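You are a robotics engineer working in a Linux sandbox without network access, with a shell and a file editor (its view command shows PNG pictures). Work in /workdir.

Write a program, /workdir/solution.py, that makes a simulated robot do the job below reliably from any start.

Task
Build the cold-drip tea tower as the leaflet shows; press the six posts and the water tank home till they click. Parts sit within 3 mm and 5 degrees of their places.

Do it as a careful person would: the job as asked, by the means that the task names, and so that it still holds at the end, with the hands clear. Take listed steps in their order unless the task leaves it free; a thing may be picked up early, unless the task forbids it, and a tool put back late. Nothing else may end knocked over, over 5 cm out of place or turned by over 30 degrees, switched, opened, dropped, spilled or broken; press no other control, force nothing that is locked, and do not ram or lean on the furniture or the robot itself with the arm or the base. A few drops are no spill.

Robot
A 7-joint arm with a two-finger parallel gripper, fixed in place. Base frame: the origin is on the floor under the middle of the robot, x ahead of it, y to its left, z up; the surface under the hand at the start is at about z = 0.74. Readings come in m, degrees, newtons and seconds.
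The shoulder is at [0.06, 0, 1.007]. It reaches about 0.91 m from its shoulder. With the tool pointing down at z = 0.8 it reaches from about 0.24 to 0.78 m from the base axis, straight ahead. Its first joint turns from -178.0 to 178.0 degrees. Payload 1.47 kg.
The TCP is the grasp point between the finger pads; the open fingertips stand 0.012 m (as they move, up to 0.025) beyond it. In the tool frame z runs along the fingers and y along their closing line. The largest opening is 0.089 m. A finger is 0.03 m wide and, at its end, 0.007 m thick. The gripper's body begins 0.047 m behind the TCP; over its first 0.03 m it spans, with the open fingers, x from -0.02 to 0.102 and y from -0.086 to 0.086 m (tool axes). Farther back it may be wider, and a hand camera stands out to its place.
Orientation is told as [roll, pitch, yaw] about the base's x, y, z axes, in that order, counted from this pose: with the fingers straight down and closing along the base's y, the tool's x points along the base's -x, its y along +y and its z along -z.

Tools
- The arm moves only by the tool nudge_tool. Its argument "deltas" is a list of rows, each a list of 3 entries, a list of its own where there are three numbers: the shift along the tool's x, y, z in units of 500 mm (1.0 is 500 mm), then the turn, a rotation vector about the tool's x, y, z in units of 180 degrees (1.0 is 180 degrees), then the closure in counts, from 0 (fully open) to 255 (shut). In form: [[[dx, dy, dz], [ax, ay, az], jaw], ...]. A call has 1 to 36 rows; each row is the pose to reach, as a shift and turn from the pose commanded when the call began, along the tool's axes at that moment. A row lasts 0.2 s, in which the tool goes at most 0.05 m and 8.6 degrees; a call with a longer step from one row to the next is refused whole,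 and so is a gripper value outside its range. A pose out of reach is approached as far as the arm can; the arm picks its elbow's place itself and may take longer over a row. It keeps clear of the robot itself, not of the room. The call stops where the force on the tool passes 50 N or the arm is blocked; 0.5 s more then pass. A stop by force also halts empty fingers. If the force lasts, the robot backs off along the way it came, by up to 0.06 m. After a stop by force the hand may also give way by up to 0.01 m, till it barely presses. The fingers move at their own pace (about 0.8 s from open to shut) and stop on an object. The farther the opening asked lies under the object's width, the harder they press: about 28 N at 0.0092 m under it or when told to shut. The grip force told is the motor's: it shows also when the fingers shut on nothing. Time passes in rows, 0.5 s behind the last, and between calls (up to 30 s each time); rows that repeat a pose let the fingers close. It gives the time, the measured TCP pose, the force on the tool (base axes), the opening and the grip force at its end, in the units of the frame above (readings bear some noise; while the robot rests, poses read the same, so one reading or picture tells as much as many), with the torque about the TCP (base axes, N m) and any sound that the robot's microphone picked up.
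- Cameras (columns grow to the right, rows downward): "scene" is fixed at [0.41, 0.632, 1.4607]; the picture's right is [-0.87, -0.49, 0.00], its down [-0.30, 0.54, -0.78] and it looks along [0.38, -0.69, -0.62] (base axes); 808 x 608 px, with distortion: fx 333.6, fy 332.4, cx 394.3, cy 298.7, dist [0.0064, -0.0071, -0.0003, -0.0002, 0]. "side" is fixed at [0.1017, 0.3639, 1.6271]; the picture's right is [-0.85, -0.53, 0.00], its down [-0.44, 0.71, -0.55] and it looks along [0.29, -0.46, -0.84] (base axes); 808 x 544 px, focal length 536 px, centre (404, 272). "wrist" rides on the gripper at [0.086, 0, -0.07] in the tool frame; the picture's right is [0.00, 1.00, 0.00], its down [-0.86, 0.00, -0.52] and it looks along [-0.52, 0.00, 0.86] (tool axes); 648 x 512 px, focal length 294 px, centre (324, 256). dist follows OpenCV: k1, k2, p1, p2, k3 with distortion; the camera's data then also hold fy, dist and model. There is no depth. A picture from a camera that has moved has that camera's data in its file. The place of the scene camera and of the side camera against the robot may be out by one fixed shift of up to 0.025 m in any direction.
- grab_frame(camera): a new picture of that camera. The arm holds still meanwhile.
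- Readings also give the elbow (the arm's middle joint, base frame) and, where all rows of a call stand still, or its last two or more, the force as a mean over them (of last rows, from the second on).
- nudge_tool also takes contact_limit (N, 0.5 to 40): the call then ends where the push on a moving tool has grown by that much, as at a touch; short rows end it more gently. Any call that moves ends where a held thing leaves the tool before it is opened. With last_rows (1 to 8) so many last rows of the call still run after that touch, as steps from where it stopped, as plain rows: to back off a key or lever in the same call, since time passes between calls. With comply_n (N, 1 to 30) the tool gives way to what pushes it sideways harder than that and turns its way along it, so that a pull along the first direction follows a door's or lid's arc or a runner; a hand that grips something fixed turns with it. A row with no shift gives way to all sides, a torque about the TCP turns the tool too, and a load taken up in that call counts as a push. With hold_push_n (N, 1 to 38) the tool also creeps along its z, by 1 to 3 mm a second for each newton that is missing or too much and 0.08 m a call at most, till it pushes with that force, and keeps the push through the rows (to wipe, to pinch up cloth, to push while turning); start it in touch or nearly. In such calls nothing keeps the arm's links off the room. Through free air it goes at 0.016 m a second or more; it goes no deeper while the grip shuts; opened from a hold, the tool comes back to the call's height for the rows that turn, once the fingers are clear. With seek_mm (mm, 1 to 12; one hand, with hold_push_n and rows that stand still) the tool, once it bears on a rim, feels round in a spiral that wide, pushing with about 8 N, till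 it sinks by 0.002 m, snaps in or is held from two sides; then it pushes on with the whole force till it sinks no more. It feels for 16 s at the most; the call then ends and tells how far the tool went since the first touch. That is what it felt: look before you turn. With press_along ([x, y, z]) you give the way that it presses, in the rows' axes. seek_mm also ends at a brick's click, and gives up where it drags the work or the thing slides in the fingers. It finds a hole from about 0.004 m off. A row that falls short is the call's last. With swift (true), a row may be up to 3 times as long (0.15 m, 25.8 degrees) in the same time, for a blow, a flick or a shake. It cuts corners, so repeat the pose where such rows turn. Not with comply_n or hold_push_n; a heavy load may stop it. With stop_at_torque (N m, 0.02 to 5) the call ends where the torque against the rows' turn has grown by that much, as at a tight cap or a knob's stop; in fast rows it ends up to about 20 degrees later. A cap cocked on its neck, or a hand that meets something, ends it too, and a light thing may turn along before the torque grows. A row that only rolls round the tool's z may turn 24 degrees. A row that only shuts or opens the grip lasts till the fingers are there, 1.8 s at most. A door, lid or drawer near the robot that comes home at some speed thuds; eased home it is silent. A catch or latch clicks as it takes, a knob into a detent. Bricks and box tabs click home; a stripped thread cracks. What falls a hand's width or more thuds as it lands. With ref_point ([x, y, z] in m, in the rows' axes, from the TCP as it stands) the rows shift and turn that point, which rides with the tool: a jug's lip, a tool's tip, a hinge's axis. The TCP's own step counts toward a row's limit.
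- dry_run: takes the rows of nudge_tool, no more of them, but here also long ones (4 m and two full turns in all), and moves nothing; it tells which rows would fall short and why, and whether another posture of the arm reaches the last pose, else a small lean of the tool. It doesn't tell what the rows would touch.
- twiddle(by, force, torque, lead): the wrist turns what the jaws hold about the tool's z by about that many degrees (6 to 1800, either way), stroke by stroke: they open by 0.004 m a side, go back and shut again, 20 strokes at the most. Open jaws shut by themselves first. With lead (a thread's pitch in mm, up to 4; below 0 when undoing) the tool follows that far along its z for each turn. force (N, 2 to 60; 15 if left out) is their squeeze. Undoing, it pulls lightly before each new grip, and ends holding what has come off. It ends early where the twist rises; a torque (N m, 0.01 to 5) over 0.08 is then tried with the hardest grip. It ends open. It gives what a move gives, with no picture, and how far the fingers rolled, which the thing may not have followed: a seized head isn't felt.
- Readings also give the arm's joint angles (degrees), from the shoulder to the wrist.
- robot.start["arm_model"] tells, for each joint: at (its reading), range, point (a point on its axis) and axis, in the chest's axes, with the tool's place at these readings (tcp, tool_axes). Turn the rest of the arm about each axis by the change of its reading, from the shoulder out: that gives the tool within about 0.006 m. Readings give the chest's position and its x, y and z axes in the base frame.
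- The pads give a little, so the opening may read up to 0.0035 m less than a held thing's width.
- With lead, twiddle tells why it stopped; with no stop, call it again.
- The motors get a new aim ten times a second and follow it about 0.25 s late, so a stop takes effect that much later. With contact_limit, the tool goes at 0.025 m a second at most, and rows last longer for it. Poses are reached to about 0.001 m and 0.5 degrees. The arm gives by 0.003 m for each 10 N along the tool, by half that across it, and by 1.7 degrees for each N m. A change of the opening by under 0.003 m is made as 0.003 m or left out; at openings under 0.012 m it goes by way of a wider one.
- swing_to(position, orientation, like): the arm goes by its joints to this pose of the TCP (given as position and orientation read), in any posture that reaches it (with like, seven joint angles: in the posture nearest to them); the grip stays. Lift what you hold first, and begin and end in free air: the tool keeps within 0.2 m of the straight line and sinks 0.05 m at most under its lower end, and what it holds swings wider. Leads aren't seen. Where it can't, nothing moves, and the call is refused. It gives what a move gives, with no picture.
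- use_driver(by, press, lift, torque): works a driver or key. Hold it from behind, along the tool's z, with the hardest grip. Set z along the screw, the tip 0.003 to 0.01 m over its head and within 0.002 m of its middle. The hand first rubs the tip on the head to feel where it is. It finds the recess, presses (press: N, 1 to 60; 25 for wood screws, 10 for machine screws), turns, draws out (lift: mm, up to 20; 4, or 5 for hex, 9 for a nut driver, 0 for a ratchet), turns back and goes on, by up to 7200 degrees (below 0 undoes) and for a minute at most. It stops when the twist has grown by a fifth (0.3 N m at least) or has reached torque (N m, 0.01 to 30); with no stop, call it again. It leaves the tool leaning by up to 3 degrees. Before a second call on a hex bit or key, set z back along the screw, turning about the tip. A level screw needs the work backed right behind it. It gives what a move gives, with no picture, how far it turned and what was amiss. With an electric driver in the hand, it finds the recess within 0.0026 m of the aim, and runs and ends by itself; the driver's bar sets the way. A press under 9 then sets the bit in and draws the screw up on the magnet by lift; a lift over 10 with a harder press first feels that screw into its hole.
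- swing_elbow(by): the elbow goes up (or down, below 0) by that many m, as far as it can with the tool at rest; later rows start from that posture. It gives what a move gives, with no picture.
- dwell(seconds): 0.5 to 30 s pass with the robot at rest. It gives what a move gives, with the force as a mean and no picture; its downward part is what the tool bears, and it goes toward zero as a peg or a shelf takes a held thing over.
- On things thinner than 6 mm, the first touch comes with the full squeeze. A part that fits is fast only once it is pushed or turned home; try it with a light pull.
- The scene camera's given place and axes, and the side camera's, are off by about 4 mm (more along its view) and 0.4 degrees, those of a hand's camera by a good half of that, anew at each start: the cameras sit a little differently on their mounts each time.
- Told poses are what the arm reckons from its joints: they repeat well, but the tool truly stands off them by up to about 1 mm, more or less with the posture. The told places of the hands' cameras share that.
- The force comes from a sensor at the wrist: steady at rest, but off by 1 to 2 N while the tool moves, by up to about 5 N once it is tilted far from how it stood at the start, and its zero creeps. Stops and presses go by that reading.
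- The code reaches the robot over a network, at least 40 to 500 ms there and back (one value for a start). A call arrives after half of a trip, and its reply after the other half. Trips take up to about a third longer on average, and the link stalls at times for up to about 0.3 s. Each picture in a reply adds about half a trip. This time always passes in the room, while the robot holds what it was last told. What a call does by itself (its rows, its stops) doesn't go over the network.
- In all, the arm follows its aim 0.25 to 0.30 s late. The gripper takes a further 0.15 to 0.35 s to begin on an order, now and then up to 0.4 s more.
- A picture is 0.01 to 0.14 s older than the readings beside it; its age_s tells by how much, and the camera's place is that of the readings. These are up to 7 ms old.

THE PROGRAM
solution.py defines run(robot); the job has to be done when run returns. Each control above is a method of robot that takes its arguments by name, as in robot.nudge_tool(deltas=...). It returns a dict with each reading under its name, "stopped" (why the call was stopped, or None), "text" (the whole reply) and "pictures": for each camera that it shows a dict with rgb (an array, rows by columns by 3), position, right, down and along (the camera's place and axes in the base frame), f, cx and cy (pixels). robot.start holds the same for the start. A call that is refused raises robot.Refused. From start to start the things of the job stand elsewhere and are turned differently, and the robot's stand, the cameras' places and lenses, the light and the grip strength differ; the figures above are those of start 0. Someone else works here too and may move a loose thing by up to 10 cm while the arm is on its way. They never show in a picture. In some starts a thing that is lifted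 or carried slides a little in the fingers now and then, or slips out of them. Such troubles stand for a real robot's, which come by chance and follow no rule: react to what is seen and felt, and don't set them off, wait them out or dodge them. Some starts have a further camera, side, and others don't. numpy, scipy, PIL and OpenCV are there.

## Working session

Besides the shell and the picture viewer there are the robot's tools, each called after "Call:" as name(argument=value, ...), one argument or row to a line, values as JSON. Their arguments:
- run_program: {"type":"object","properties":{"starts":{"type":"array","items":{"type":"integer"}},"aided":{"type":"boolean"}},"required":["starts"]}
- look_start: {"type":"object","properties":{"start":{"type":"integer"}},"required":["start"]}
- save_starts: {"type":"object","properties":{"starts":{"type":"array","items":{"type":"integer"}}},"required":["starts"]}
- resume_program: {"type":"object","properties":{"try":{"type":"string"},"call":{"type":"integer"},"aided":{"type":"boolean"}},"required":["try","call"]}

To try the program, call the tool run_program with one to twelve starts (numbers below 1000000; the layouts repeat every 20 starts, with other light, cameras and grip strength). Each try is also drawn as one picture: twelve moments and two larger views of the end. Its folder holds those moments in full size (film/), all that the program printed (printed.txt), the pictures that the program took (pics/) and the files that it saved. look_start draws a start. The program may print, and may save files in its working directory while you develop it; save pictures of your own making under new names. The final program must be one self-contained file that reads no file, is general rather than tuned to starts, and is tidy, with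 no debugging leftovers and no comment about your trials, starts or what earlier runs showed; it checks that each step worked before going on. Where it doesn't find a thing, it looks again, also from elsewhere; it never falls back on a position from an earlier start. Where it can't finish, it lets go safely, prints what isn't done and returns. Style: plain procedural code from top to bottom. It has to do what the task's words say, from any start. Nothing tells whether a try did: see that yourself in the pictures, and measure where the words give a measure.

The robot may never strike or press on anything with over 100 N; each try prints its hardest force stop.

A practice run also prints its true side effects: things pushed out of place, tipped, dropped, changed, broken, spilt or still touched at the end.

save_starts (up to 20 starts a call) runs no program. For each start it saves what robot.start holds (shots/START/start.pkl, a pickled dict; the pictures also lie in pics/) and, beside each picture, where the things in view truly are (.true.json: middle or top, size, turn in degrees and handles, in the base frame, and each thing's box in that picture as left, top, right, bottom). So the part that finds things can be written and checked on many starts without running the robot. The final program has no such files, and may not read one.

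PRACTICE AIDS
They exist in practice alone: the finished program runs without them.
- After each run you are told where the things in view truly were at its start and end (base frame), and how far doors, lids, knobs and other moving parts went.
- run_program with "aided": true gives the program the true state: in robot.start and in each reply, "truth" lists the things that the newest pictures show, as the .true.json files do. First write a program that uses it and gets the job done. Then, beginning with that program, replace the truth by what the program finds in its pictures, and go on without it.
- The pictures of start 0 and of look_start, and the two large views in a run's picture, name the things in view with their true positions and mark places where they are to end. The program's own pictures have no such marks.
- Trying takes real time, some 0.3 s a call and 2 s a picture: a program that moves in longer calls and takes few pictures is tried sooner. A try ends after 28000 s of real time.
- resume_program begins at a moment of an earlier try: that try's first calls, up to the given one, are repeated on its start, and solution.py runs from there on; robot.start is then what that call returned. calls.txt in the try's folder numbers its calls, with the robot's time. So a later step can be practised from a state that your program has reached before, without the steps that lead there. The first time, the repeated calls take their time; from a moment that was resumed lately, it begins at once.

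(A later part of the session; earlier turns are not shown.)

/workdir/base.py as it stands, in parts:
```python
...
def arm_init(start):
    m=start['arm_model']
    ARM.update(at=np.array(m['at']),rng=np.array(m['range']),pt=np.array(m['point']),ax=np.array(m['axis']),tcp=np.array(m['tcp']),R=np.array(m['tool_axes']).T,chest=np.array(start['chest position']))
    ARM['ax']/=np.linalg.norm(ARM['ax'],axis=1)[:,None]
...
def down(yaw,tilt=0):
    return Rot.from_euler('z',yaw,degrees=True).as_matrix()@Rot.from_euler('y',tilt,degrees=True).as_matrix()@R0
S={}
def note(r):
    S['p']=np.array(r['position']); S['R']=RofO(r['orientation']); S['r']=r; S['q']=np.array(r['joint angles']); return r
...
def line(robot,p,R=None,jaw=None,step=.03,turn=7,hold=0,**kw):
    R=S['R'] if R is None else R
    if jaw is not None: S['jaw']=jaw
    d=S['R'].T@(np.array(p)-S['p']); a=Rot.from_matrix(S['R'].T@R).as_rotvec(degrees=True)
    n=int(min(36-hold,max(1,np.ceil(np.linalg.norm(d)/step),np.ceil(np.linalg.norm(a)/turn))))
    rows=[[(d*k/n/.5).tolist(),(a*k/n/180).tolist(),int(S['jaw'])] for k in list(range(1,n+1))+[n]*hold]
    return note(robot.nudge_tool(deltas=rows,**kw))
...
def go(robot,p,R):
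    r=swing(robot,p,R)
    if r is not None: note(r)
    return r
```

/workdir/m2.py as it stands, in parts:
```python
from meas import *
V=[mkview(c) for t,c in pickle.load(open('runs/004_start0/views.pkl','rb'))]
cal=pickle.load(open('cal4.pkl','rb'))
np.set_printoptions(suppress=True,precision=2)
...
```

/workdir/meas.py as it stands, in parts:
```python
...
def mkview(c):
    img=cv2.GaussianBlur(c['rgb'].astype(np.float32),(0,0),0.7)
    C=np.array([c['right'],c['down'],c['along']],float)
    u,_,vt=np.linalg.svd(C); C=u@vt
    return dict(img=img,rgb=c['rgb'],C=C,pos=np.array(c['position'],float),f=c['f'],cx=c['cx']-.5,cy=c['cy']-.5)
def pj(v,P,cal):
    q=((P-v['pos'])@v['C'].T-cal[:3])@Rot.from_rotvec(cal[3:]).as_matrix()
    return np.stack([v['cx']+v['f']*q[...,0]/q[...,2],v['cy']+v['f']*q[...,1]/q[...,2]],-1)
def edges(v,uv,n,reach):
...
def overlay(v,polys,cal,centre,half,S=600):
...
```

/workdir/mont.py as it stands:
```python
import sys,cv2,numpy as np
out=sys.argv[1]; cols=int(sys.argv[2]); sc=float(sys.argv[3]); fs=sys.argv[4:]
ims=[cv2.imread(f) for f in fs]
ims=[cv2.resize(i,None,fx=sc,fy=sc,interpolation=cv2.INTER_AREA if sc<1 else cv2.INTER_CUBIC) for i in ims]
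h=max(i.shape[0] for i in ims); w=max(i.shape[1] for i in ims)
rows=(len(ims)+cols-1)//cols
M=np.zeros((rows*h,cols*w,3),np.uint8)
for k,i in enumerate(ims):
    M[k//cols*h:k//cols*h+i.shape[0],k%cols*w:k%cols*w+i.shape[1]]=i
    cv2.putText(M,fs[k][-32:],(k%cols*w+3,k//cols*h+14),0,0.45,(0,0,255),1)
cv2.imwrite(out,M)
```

View /workdir/v/a.png

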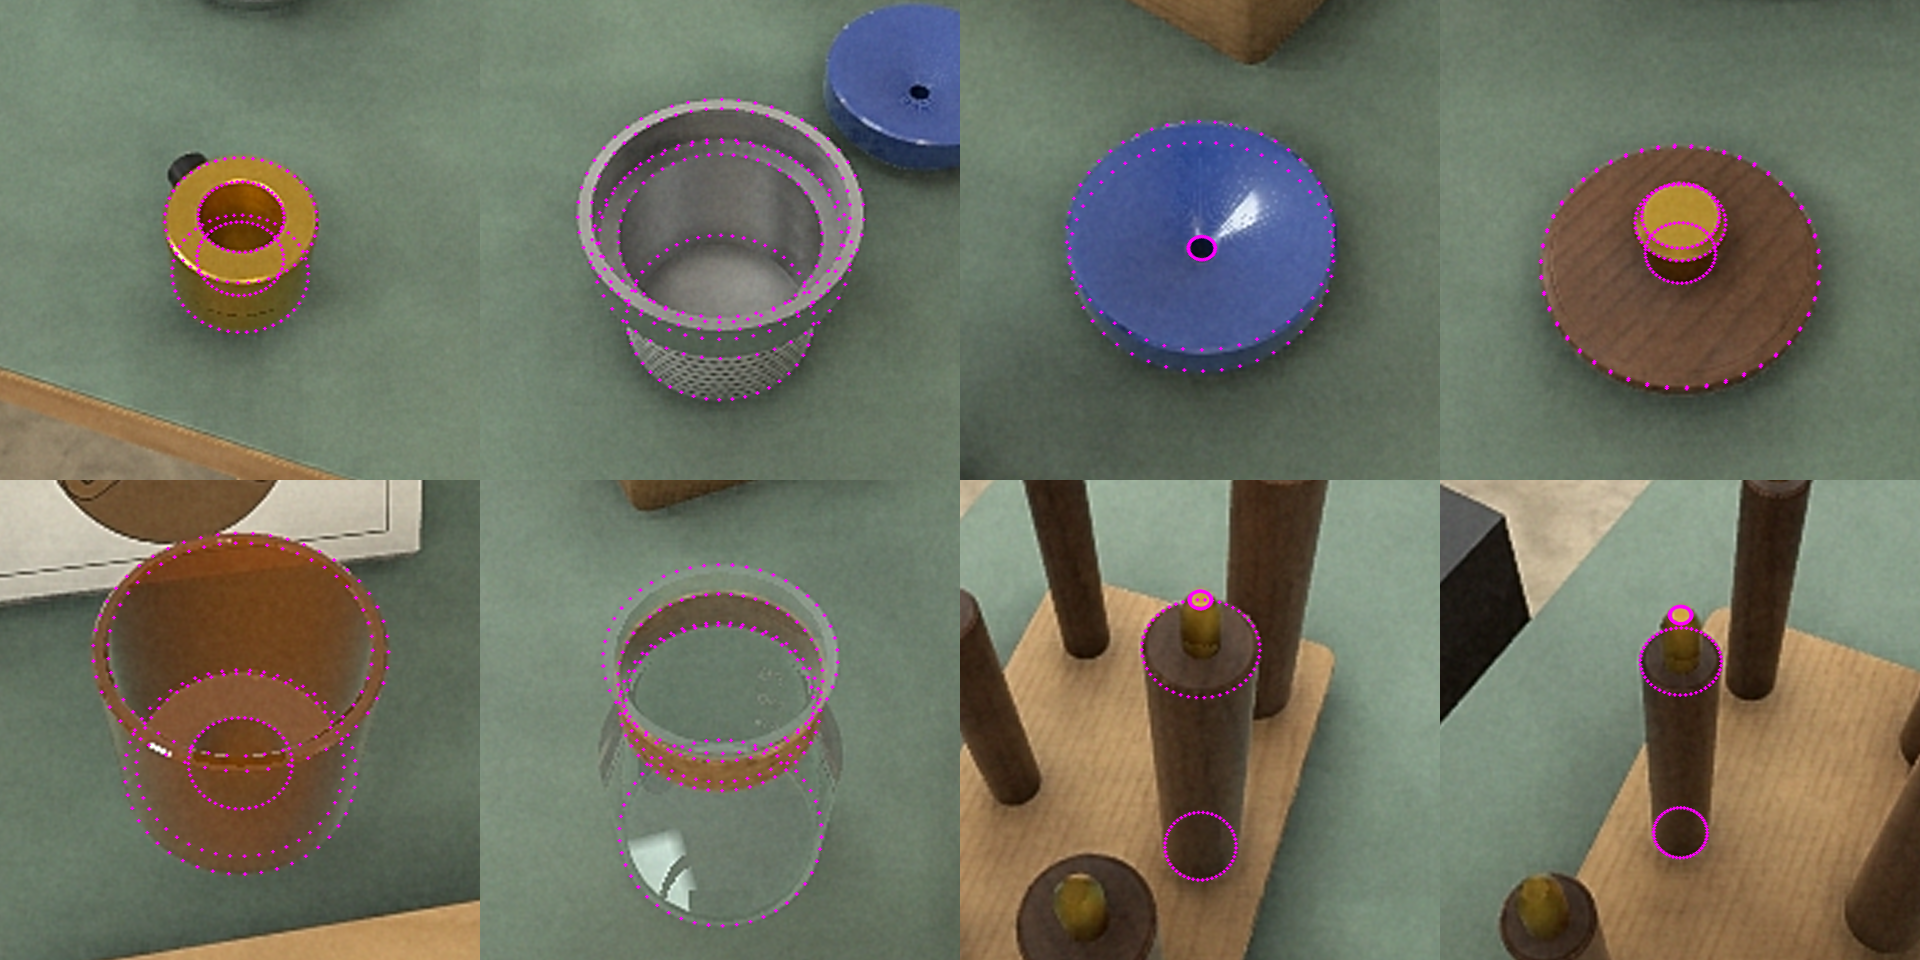

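View /workdir/v/b.png

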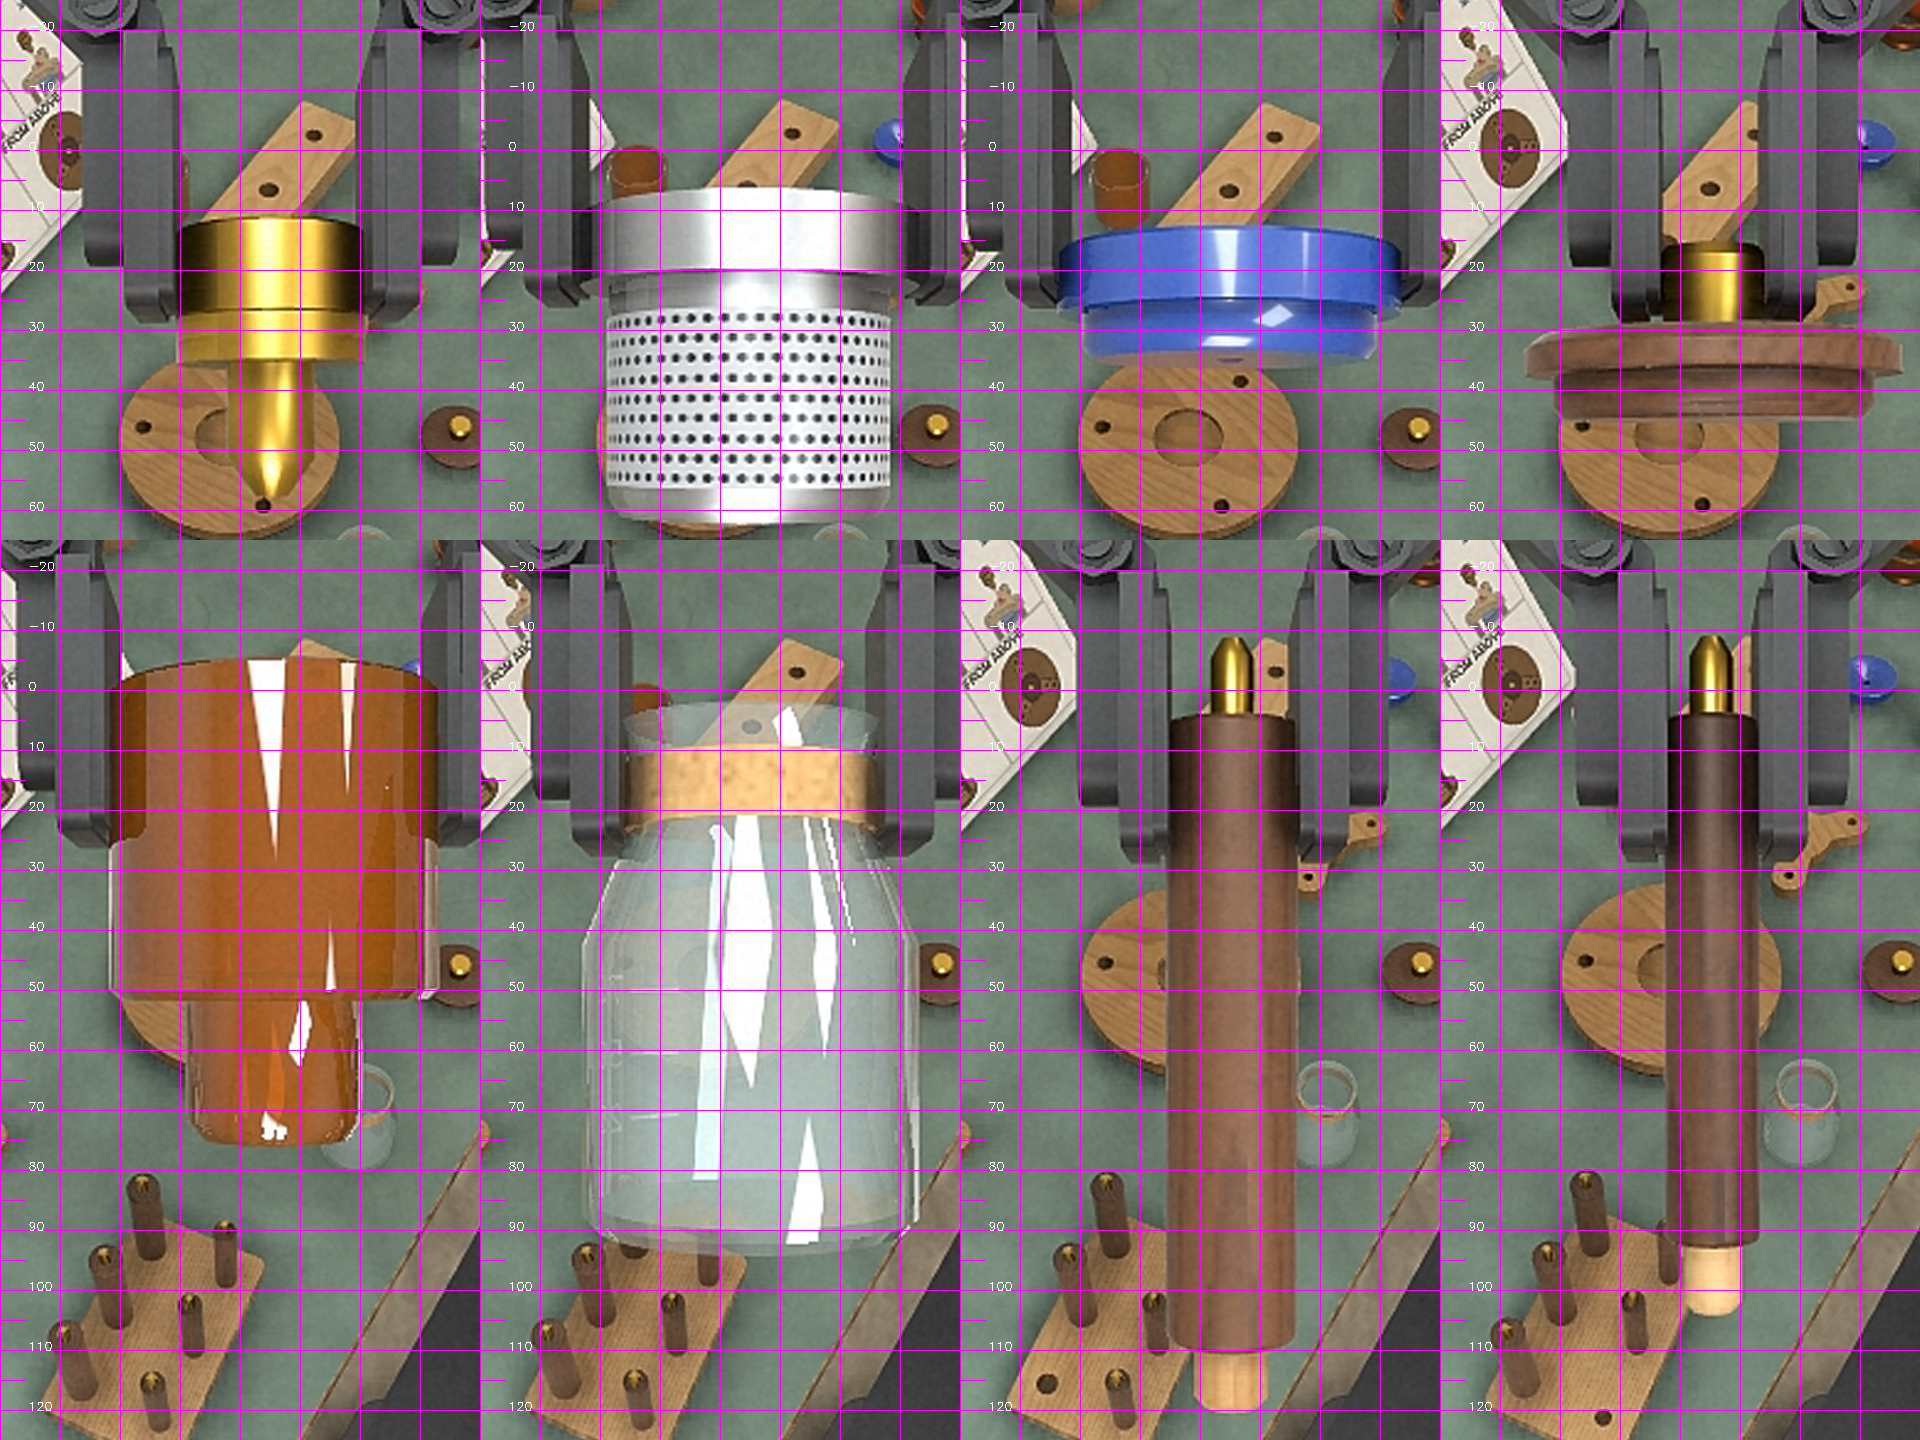

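```bash
cd /workdir; python3 - <<'E'
import pickle,numpy as np
for i in range(20):
    s=pickle.load(open(f'shots/{i}/start.pkl','rb'))
    print(i,[(c,p['position'].round(2).tolist()) for c,p in s['pictures'].items() if c!='wrist'],s['joint angles'])
E
python3 mont.py v/b.png 3 0.8 shots/{1,2,3,4,5,6,8,13,15}/pics/000_scene.png
cat base.py > solution.py; cat >> solution.py <<'E'
def run(robot):
    arm_init(robot.start); note(robot.start); S['jaw']=0
    rng=np.random.default_rng(0)
    def err(tag,p,R):
        print(tag,S['r']['clock'],((S['p']-p)*1000).round(1),Rot.from_matrix(S['R']@R.T).as_rotvec(degrees=True).round(1))
    for k in range(6):
        p=np.array([.45,0,.98])+rng.uniform(-1,1,3)*[.12,.2,.03]; R=down(180+rng.uniform(-60,60))
        go(robot,p+[0,0,.03],R); err('swing',p+[0,0,.03],R)
        note(robot.dwell(seconds=1)); err(' dwell',p+[0,0,.03],R)
        line(robot,p,R); err(' line',p,R)
        note(robot.dwell(seconds=1)); err(' dwell',p,R)
        for j in range(3):
            line(robot,p,R,hold=k%3); err('  fix',p,R)
        note(robot.dwell(seconds=1)); err(' dwell',p,R)
        line(robot,p-[0,0,.01],R,step=.002,contact_limit=5); err(' slow',p-[0,0,.01],R)
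        line(robot,p-[0,0,.02],R,step=.001); err(' slow',p-[0,0,.02],R)
        note(robot.dwell(seconds=1)); err(' dwell',p-[0,0,.02],R)
    print(S['r'].keys())
E
```

```text
0 [('scene', [0.41, 0.63, 1.46]), ('side', [0.1, 0.36, 1.63])] [-63.0, -5.7, 0.3, 116.0, 0.0, 69.7, 117.2]
1 [('scene', [0.22, -0.48, 1.47]), ('side', [-0.38, 0.42, 1.46])] [57.3, -10.4, 0.4, 113.2, 0.1, 77.3, -122.3]
2 [('scene', [0.06, 0.49, 1.31]), ('side', [-0.28, -0.85, 1.72])] [42.2, -3.7, 0.6, 99.8, 0.0, 83.9, -137.1]
3 [('scene', [0.22, 0.63, 1.31]), ('side', [0.1, -0.6, 1.59])] [69.4, -36.1, -34.6, 122.7, -19.6, 88.4, -139.1]
4 [('scene', [0.41, 0.64, 1.45]), ('side', [-0.3, 0.36, 1.42])] [92.7, -34.6, -59.2, 119.4, -29.5, 81.2, -136.4]
5 [('scene', [0.06, -0.48, 1.3]), ('side', [0.2, 0.88, 1.83])] [-38.8, -9.8, 2.3, 111.7, 0.4, 78.2, 143.2]
6 [('scene', [0.22, 0.64, 1.3]), ('side', [-0.36, 0.58, 1.41])] [56.2, -16.1, -21.6, 118.7, -6.0, 76.4, -143.3]
7 [('scene', [0.22, 0.63, 1.46]), ('side', [-0.12, 0.49, 1.46])] [76.3, -46.5, -55.8, 117.6, -36.9, 92.5, -150.9]
8 [('scene', [0.06, 0.64, 1.46]), ('side', [-0.46, 0.66, 1.8])] [94.7, -34.0, -61.1, 123.1, -30.2, 76.8, -134.1]
9 [('scene', [0.07, -0.49, 1.3]), ('side', [-0.06, 0.87, 1.69])] [-33.2, -3.8, -9.4, 107.6, -0.7, 76.1, 137.5]
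10 [('scene', [0.39, 0.64, 1.47]), ('side', [-0.3, 0.74, 1.44])] [54.1, -39.7, -37.8, 123.8, -23.0, 89.5, -156.6]
11 [('scene', [0.06, -0.49, 1.3]), ('side', [0.05, 0.92, 1.68])] [-47.6, -11.1, -0.9, 121.6, -0.2, 69.6, 131.6]
12 [('scene', [0.06, -0.49, 1.46]), ('side', [-0.07, -1.07, 1.75])] [66.6, -40.9, -38.9, 127.7, -24.3, 86.7, -143.3]
13 [('scene', [0.4, 0.64, 1.45]), ('side', [0.63, -0.49, 1.5])] [92.0, -24.3, -0.1, 131.2, 0.0, 73.2, -88.0]
14 [('scene', [0.07, 0.64, 1.3]), ('side', [0.81, -0.5, 1.51])] [-104.5, -49.4, 66.1, 124.1, 44.3, 83.8, 125.1]
15 [('scene', [0.39, 0.49, 1.45]), ('side', [0.45, -0.46, 1.89])] [90.3, -9.0, 0.8, 106.1, 0.2, 82.9, -89.0]
16 [('scene', [0.23, -0.49, 1.29]), ('side', [0.19, 0.39, 1.74])] [89.4, -45.2, -64.1, 123.4, -40.0, 82.6, -139.8]
17 [('scene', [0.06, 0.49, 1.3]), ('side', [0.76, -0.22, 1.52])] [70.9, -25.9, -40.3, 132.3, -17.6, 69.0, -139.9]
18 [('scene', [0.4, 0.64, 1.45]), ('side', [-0.54, 0.39, 1.8])] [86.9, -37.6, -69.4, 119.8, -35.7, 78.1, -149.2]
19 [('scene', [0.39, 0.5, 1.45]), ('side', [0.41, -0.57, 1.39])] [88.8, -16.5, 1.5, 117.5, 0.4, 79.0, -89.9]
```

Call:
run_program(
  starts=[0],
)

```text
start 0: the program ran to its end; ended at 109 s after 66 calls; force stops 0; side effects: none; picture: runs/006_start0/film.png
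truly, at the start (base frame, m): tower foot middle [0.421, -0.123, 0.751], turned 174.0 degrees; small carafe middle [0.271, -0.059, 0.779], turned 133.0 degrees; large oak shelf middle [0.541, 0.152, 0.747], turned 16.0 degrees; amber brewing glass middle [0.599, -0.298, 0.775], turned -60.0 degrees; steel infuser middle [0.354, -0.485, 0.763], turned 58.0 degrees; drip dish middle [0.442, -0.498, 0.748], turned 6.0 degrees; small oak shelf middle [0.397, -0.311, 0.747], turned 137.0 degrees; drip nozzle middle [0.232, -0.515, 0.761], turned 136.0 degrees; tank lid middle [0.271, -0.224, 0.753], turned 180.0 degrees; thick post middle [0.333, 0.197, 0.808], turned -82.0 degrees; thick post middle [0.34, 0.146, 0.808], turned -82.0 degrees; thick post middle [0.347, 0.094, 0.808], turned -82.0 degrees; thin post middle [0.277, 0.19, 0.8], turned -82.0 degrees; thin post middle [0.284, 0.138, 0.8], turned -82.0 degrees; thin post middle [0.292, 0.087, 0.8], turned -82.0 degrees; water tank middle [0.267, -0.371, 0.769], turned -26.0 degrees
truly, at the end (base frame, m): tower foot middle [0.421, -0.123, 0.751], turned 174.0 degrees; small carafe middle [0.271, -0.059, 0.779], turned 133.0 degrees; large oak shelf middle [0.541, 0.152, 0.747], turned 16.0 degrees; amber brewing glass middle [0.599, -0.298, 0.775], turned -60.0 degrees; steel infuser middle [0.354, -0.485, 0.763], turned 58.0 degrees; drip dish middle [0.442, -0.498, 0.748], turned 6.0 degrees; small oak shelf middle [0.397, -0.311, 0.747], turned 137.0 degrees; drip nozzle middle [0.232, -0.515, 0.761], turned 136.0 degrees; tank lid middle [0.271, -0.224, 0.753], turned 180.0 degrees; thick post middle [0.333, 0.197, 0.808], turned -82.0 degrees; thick post middle [0.34, 0.146, 0.808], turned -82.0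 degrees; thick post middle [0.347, 0.094, 0.808], turned -82.0 degrees; thin post middle [0.277, 0.19, 0.8], turned -82.0 degrees; thin post middle [0.284, 0.138, 0.8], turned -82.0 degrees; thin post middle [0.292, 0.087, 0.8], turned -82.0 degrees; water tank middle [0.267, -0.371, 0.769], turned -26.0 degrees
.9 [-0.1  0.1 -0.2] [0.  0.1 0.1]
  fix 25.0 [ 0.1 -0.3 -0.5] [-0.1 -0.3 -0. ]
  fix 26.1 [-0.3  0.4  0.6] [-0.1 -0.3 -0. ]
  fix 27.2 [ 0.7 -0.6 -0.2] [ 0.1  0.4 -0. ]
 dwell 28.9 [ 0.7 -0.6 -0.3] [ 0.1  0.4 -0. ]
 slow 30.6 [-0.1  0.1 -0.1] [-0.1 -0.2 -0. ]
 slow 33.3 [-0.2 -0.2  0.1] [ 0.3  0.  -0.1]
 dwell 35.0 [-0.1 -0.1  0.4] [ 0.3  0.  -0. ]
swing 37.7 [0.4 0.1 0.3] [-0.1 -0.3  0.1]
 dwell 39.4 [0.3 0.1 0.1] [-0.1 -0.3  0.2]
 line 40.5 [-0.2 -0.1 -0.6] [ 0.   0.4 -0.1]
 dwell 42.2 [-0.3 -0.2 -0.2] [-0.   0.2 -0.1]
  fix 43.6 [-0.3 -0.2 -0.2] [-0.   0.2 -0.1]
  fix 44.9 [ 0.2  0.2 -0.2] [ 0.2 -0.1 -0.1]
  fix 46.2 [ 0.2  0.2 -0.2] [ 0.2 -0.2 -0.1]
 dwell 47.9 [ 0.2  0.2 -0.2] [ 0.2 -0.2 -0.1]
 slow 49.6 [-0.2  0.4  1.1] [-0.4 -0.   0.4]
 slow 52.7 [-0.4  0.3 -0.8] [-0.   0.2 -0.1]
 dwell 54.4 [-0.4  0.3 -0.6] [-0.   0.2 -0.1]
swing 56.6 [ 0.2 -0.7  0. ] [ 0.1 -0.1 -0.1]
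 dwell 58.3 [ 0.1 -0.3 -0.1] [ 0.   0.  -0.2]
 line 59.2 [-0.3  0.5  0.2] [-0.1 -0.1  0.3]
 dwell 60.9 [-0.3  0.5 -0.1] [-0.1 -0.1  0.3]
  fix 61.8 [ 0.  -0.3 -0.5] [-0.1 -0.1 -0.2]
  fix 62.7 [ 0.1 -0.5  1. ] [-0.1 -0.1 -0.2]
  fix 63.6 [-0.4  0.7 -0.4] [0.4 0.2 0.3]
 dwell 65.3 [-0.4  0.7 -0.3] [0.4 0.2 0.3]
 slow 67.0 [-0.1  0.2  0. ] [-0.1 -0.1 -0.2]
 slow 69.9 [0.7 0.1 0. ] [-0.1 -0.1 -0.2]
 dwell 71.7 [ 0.6 -0.1 -0.1] [-0.1 -0.1 -0.2]
swing 73.8 [ 0.  -1.9 -0.1] [-0.1 -0.1 -0.2]
 dwell 75.5 [ 0.  -1.7 -0.1] [-0.1 -0.1 -0.2]
 line 77.2 [0.1 1.9 0.7] [0.3 0.2 0.4]
 dwell 78.8 [0.1 1.7 0.6] [0.3 0.1 0.3]
  fix 80.0 [ 0.   0.2 -0.5] [-0.1 -0.1 -0.1]
  fix 81.1 [-0.3  0.1  0.6] [-0.1 -0.1 -0.2]
  fix 82.2 [ 0.2 -0.7 -0.5] [-0.1 -0.1  0.3]
 dwell 83.9 [ 0.2 -0.6 -0.4] [-0.1 -0.1  0.3]
 slow 85.6 [0.1 0.5 0.3] [ 0.3  0.2 -0.2]
 slow 88.5 [-0.6 -0.3  0. ] [0.  0.1 0.1]
 dwell 90.2 [-0.6 -0.3  0. ] [0.  0.  0.1]
swing 92.3 [-0.4 -0.4  0.8] [ 0.   0.  -0.1]
 dwell 94.0 [0.3 0.1 0.4] [ 0.1  0.  -0.1]
 line 95.1 [-0.2 -0.3 -0.3] [ 0.1  0.  -0.1]
 dwell 96.8 [-0.1  0.1 -0. ] [ 0.   0.  -0.1]
  fix 98.1 [-0.1  0.1 -0. ] [ 0.   0.  -0.1]
  fix 99.5 [-0.1  0.1 -0. ] [ 0.   0.  -0.1]
  fix 100.8 [-0.1  0.1 -0. ] [ 0.   0.  -0.1]
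 dwell 102.5 [-0.1  0.1 -0. ] [ 0.   0.  -0.1]
 slow 104.2 [ 0.3 -0.5 -0.3] [0.1 0.  0.4]
 slow 106.9 [0.3 0.6 0.3] [ 0.   0.  -0.1]
 dwell 108.6 [0.3 0.5 0.5] [ 0.  -0.1 -0.1]
dict_keys(['stopped', 'text', 'clock', 'position', 'orientation', 'force', 'mean force', 'moment', 'opening', 'finger_force', 'joint angles', 'elbow', 'chest position', 'chest axes', 'pictures'])
```

View /workdir/runs/005_start0/film.png

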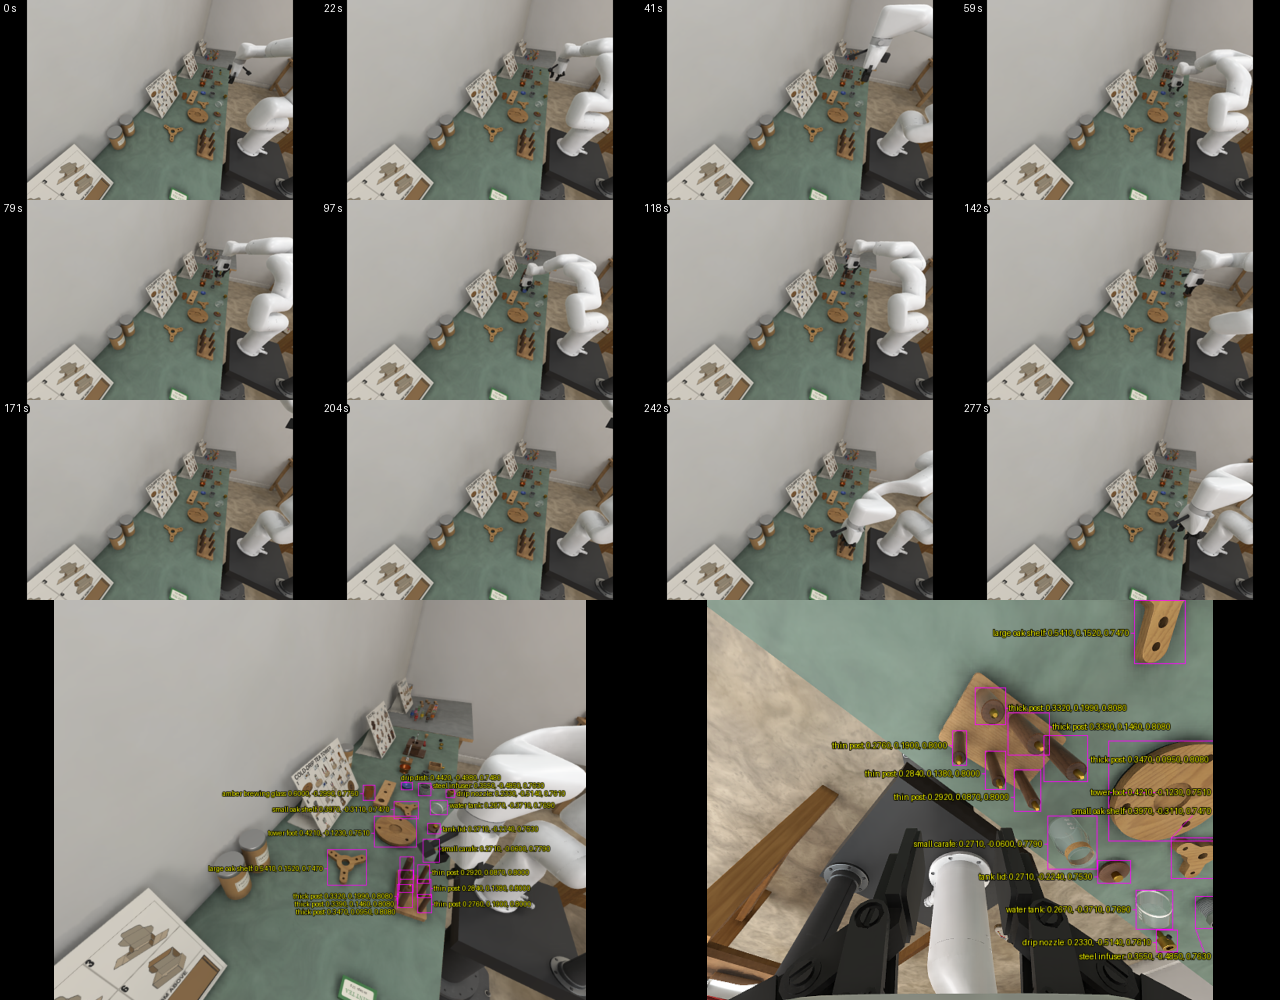

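View /workdir/v/b.png

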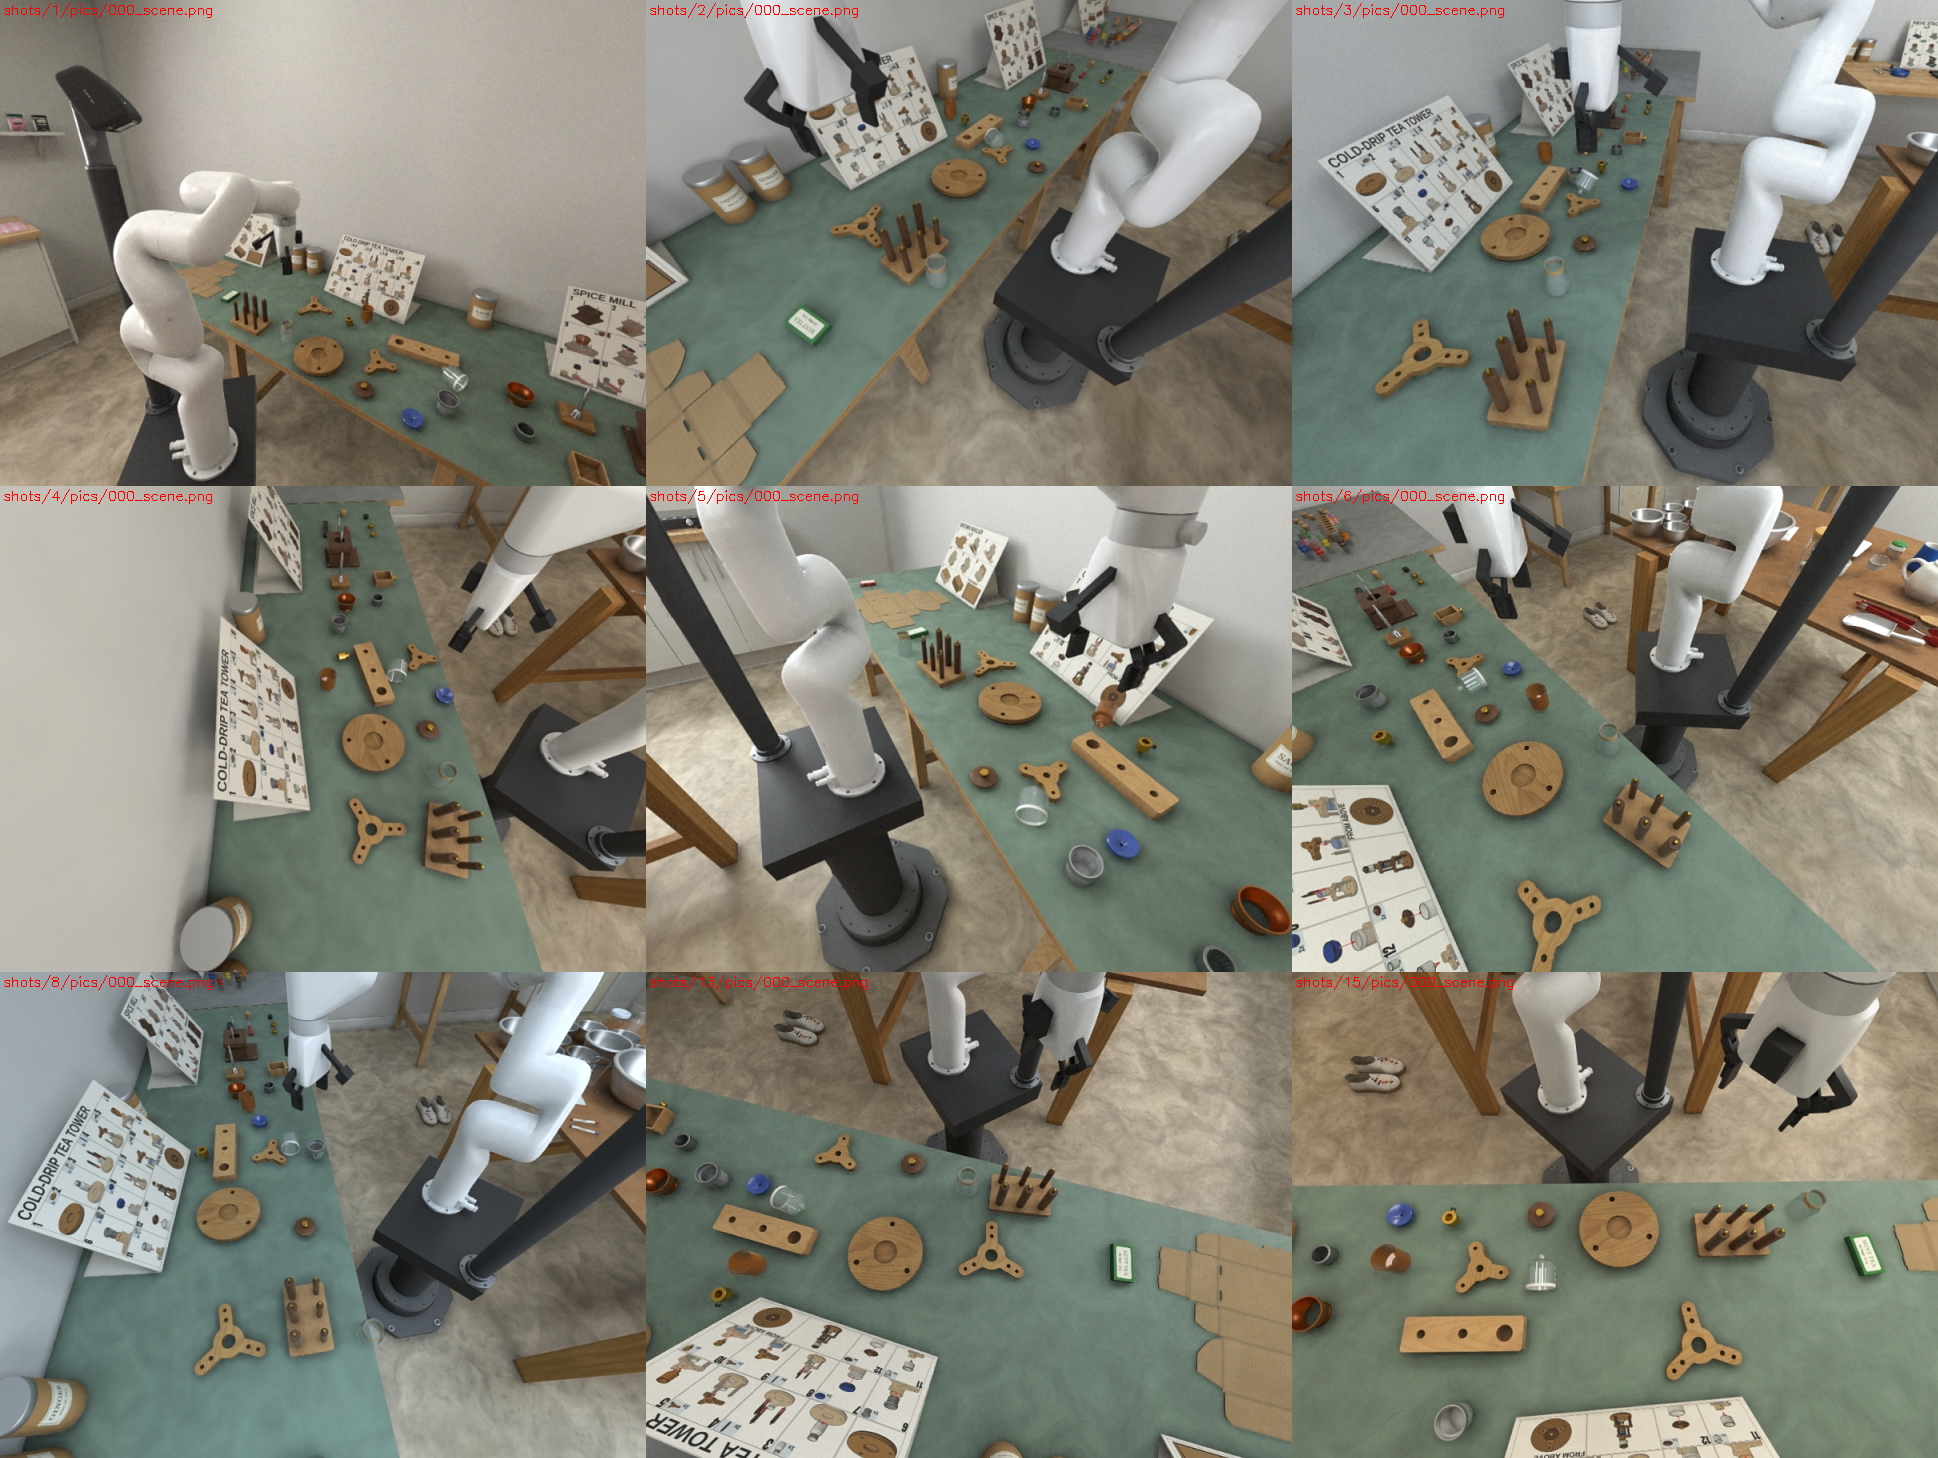

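```bash
cd /workdir; cat > m3.py <<'E'
from meas import *
V=[mkview(c) for t,c in pickle.load(open('runs/004_start0/views.pkl','rb'))]
cal=pickle.load(open('cal4.pkl','rb'))
np.set_printoptions(suppress=True,precision=2)
def rect(v,c,a,b,half,S=600):
    g=np.linspace(-half,half,S); P=np.array(c)+g[None,:,None]*a-g[:,None,None]*b
    uv=pj(v,P,cal).astype(np.float32)
    return cv2.remap(v['rgb'],uv[...,0],uv[...,1],cv2.INTER_CUBIC)
def rings(p,L):
    ax=np.array([np.cos(p[3])*np.cos(p[4]),np.sin(p[3])*np.cos(p[4]),np.sin(p[4])]); u=np.cross(ax,[0,0,1]); u/=np.linalg.norm(u); w=np.cross(ax,u)
    a=np.arange(64)*2*np.pi/64
    return [p[:3]+ax*z+r*(np.cos(a)[:,None]*u+np.sin(a)[:,None]*w) for z,r in L],ax
best=None
L=np.array([(70,28.5),(63.5,28.5),(21,28),(13,13),(0,7.5),(13,8)])/1000
for yaw in np.radians(np.arange(0,360,2)):
  for dx in np.arange(-.002,.0021,.001):
    ax=np.array([np.cos(yaw),np.sin(yaw),0]); p=np.r_[np.array([.267,-.3715,.769])-ax*(.035+dx),yaw,0]
    s=0
    for i in range(5,10):
        for P in rings(p,L[:2])[0]:
            uv=pj(V[i],P,cal); t=np.roll(uv,-1,0)-np.roll(uv,1,0); n=np.stack([t[:,1],-t[:,0]],1); n/=np.linalg.norm(n,axis=1)[:,None]
            xy=(uv[:,None]+n[:,None]*np.array([-1.5,1.5])[None,:,None]).astype(np.float32)
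            I=cv2.remap(V[i]['img'],xy[...,0],xy[...,1],cv2.INTER_LINEAR); s+=np.linalg.norm(I[:,0]-I[:,1],axis=1).sum()
    if best is None or s>best[0]: best=(s,p)
p=best[1]; print(p)
for reach in (4,3,2,2,1.5):
    obs=[]
    for i in range(5,10):
        for j,P in enumerate(rings(p,L)[0]):
            uv=pj(V[i],P,cal); t=np.roll(uv,-1,0)-np.roll(uv,1,0); n=np.stack([t[:,1],-t[:,0]],1); n/=np.linalg.norm(n,axis=1)[:,None]
            d,ok=edges(V[i],uv,n,reach); obs.append((i,j,uv+n*d[:,None],n,ok))
    def res(x):
        LL=np.r_[.07,x[5:]].reshape(-1,2); Rg=rings(x[:5],LL)[0]
        return np.concatenate([((pj(V[i],Rg[j],cal)-e)*n).sum(1)[ok] for i,j,e,n,ok in obs])
    r=least_squares(res,np.r_[p,L.ravel()[1:]],loss='cauchy',f_scale=.4,x_scale=1e-3); p=r.x[:5]; L=np.r_[.07,r.x[5:]].reshape(-1,2)
print(p[:3]*1000,np.degrees(p[3:]),L*1000)
ims=[overlay(V[i],rings(p,L)[0],cal,[.267,-.371,.769],.05,600) for i in range(5,10)]
ax=rings(p,L)[1]; im=rect(V[9],p[:3]+ax*.035,np.cross(ax,[0,0,1]),ax,.05)[...,::-1].copy()
for k in range(0,600,30): cv2.line(im,(k,0),(k,600),(255,0,255),1) if k%60==0 else 0; cv2.line(im,(0,k),(600,k),(255,0,255),1) if k%60==30 else 0
ims.append(im)
cv2.imwrite('v/a.png',np.vstack([np.hstack(ims[:3]),np.hstack(ims[3:])]))
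# bar
ims=[]
cand=[i for i in range(len(V)) if all(40<c<lim-40 for c,lim in zip(pj(V[i],np.array([.51,-.35,.765]),cal),(648,400))) and (np.array([.51,-.35,.765])-V[i]['pos'])@V[i]['C'][2]>0]
print(cand)
for z in (.76,.765,.77):
    ims.append(np.median([rect(V[i],[.51,-.35,z],np.array([1,0,0]),np.array([0,1,0]),.15) for i in cand],0).astype(np.uint8))
cv2.imwrite('v/b.png',np.hstack(ims)[...,::-1])
E
python3 m3.py
```

```text
[ 0.25 -0.4   0.77  1.12  0.  ]
[ 251.39 -403.84  768.91] [63.95 -0.01] [[70.   29.22]
 [63.78 29.19]
 [21.8  28.93]
 [11.86 10.72]
 [ 0.86  6.22]
 [12.75  7.86]]
[21, 23, 24, 34, 35, 36, 37]
```

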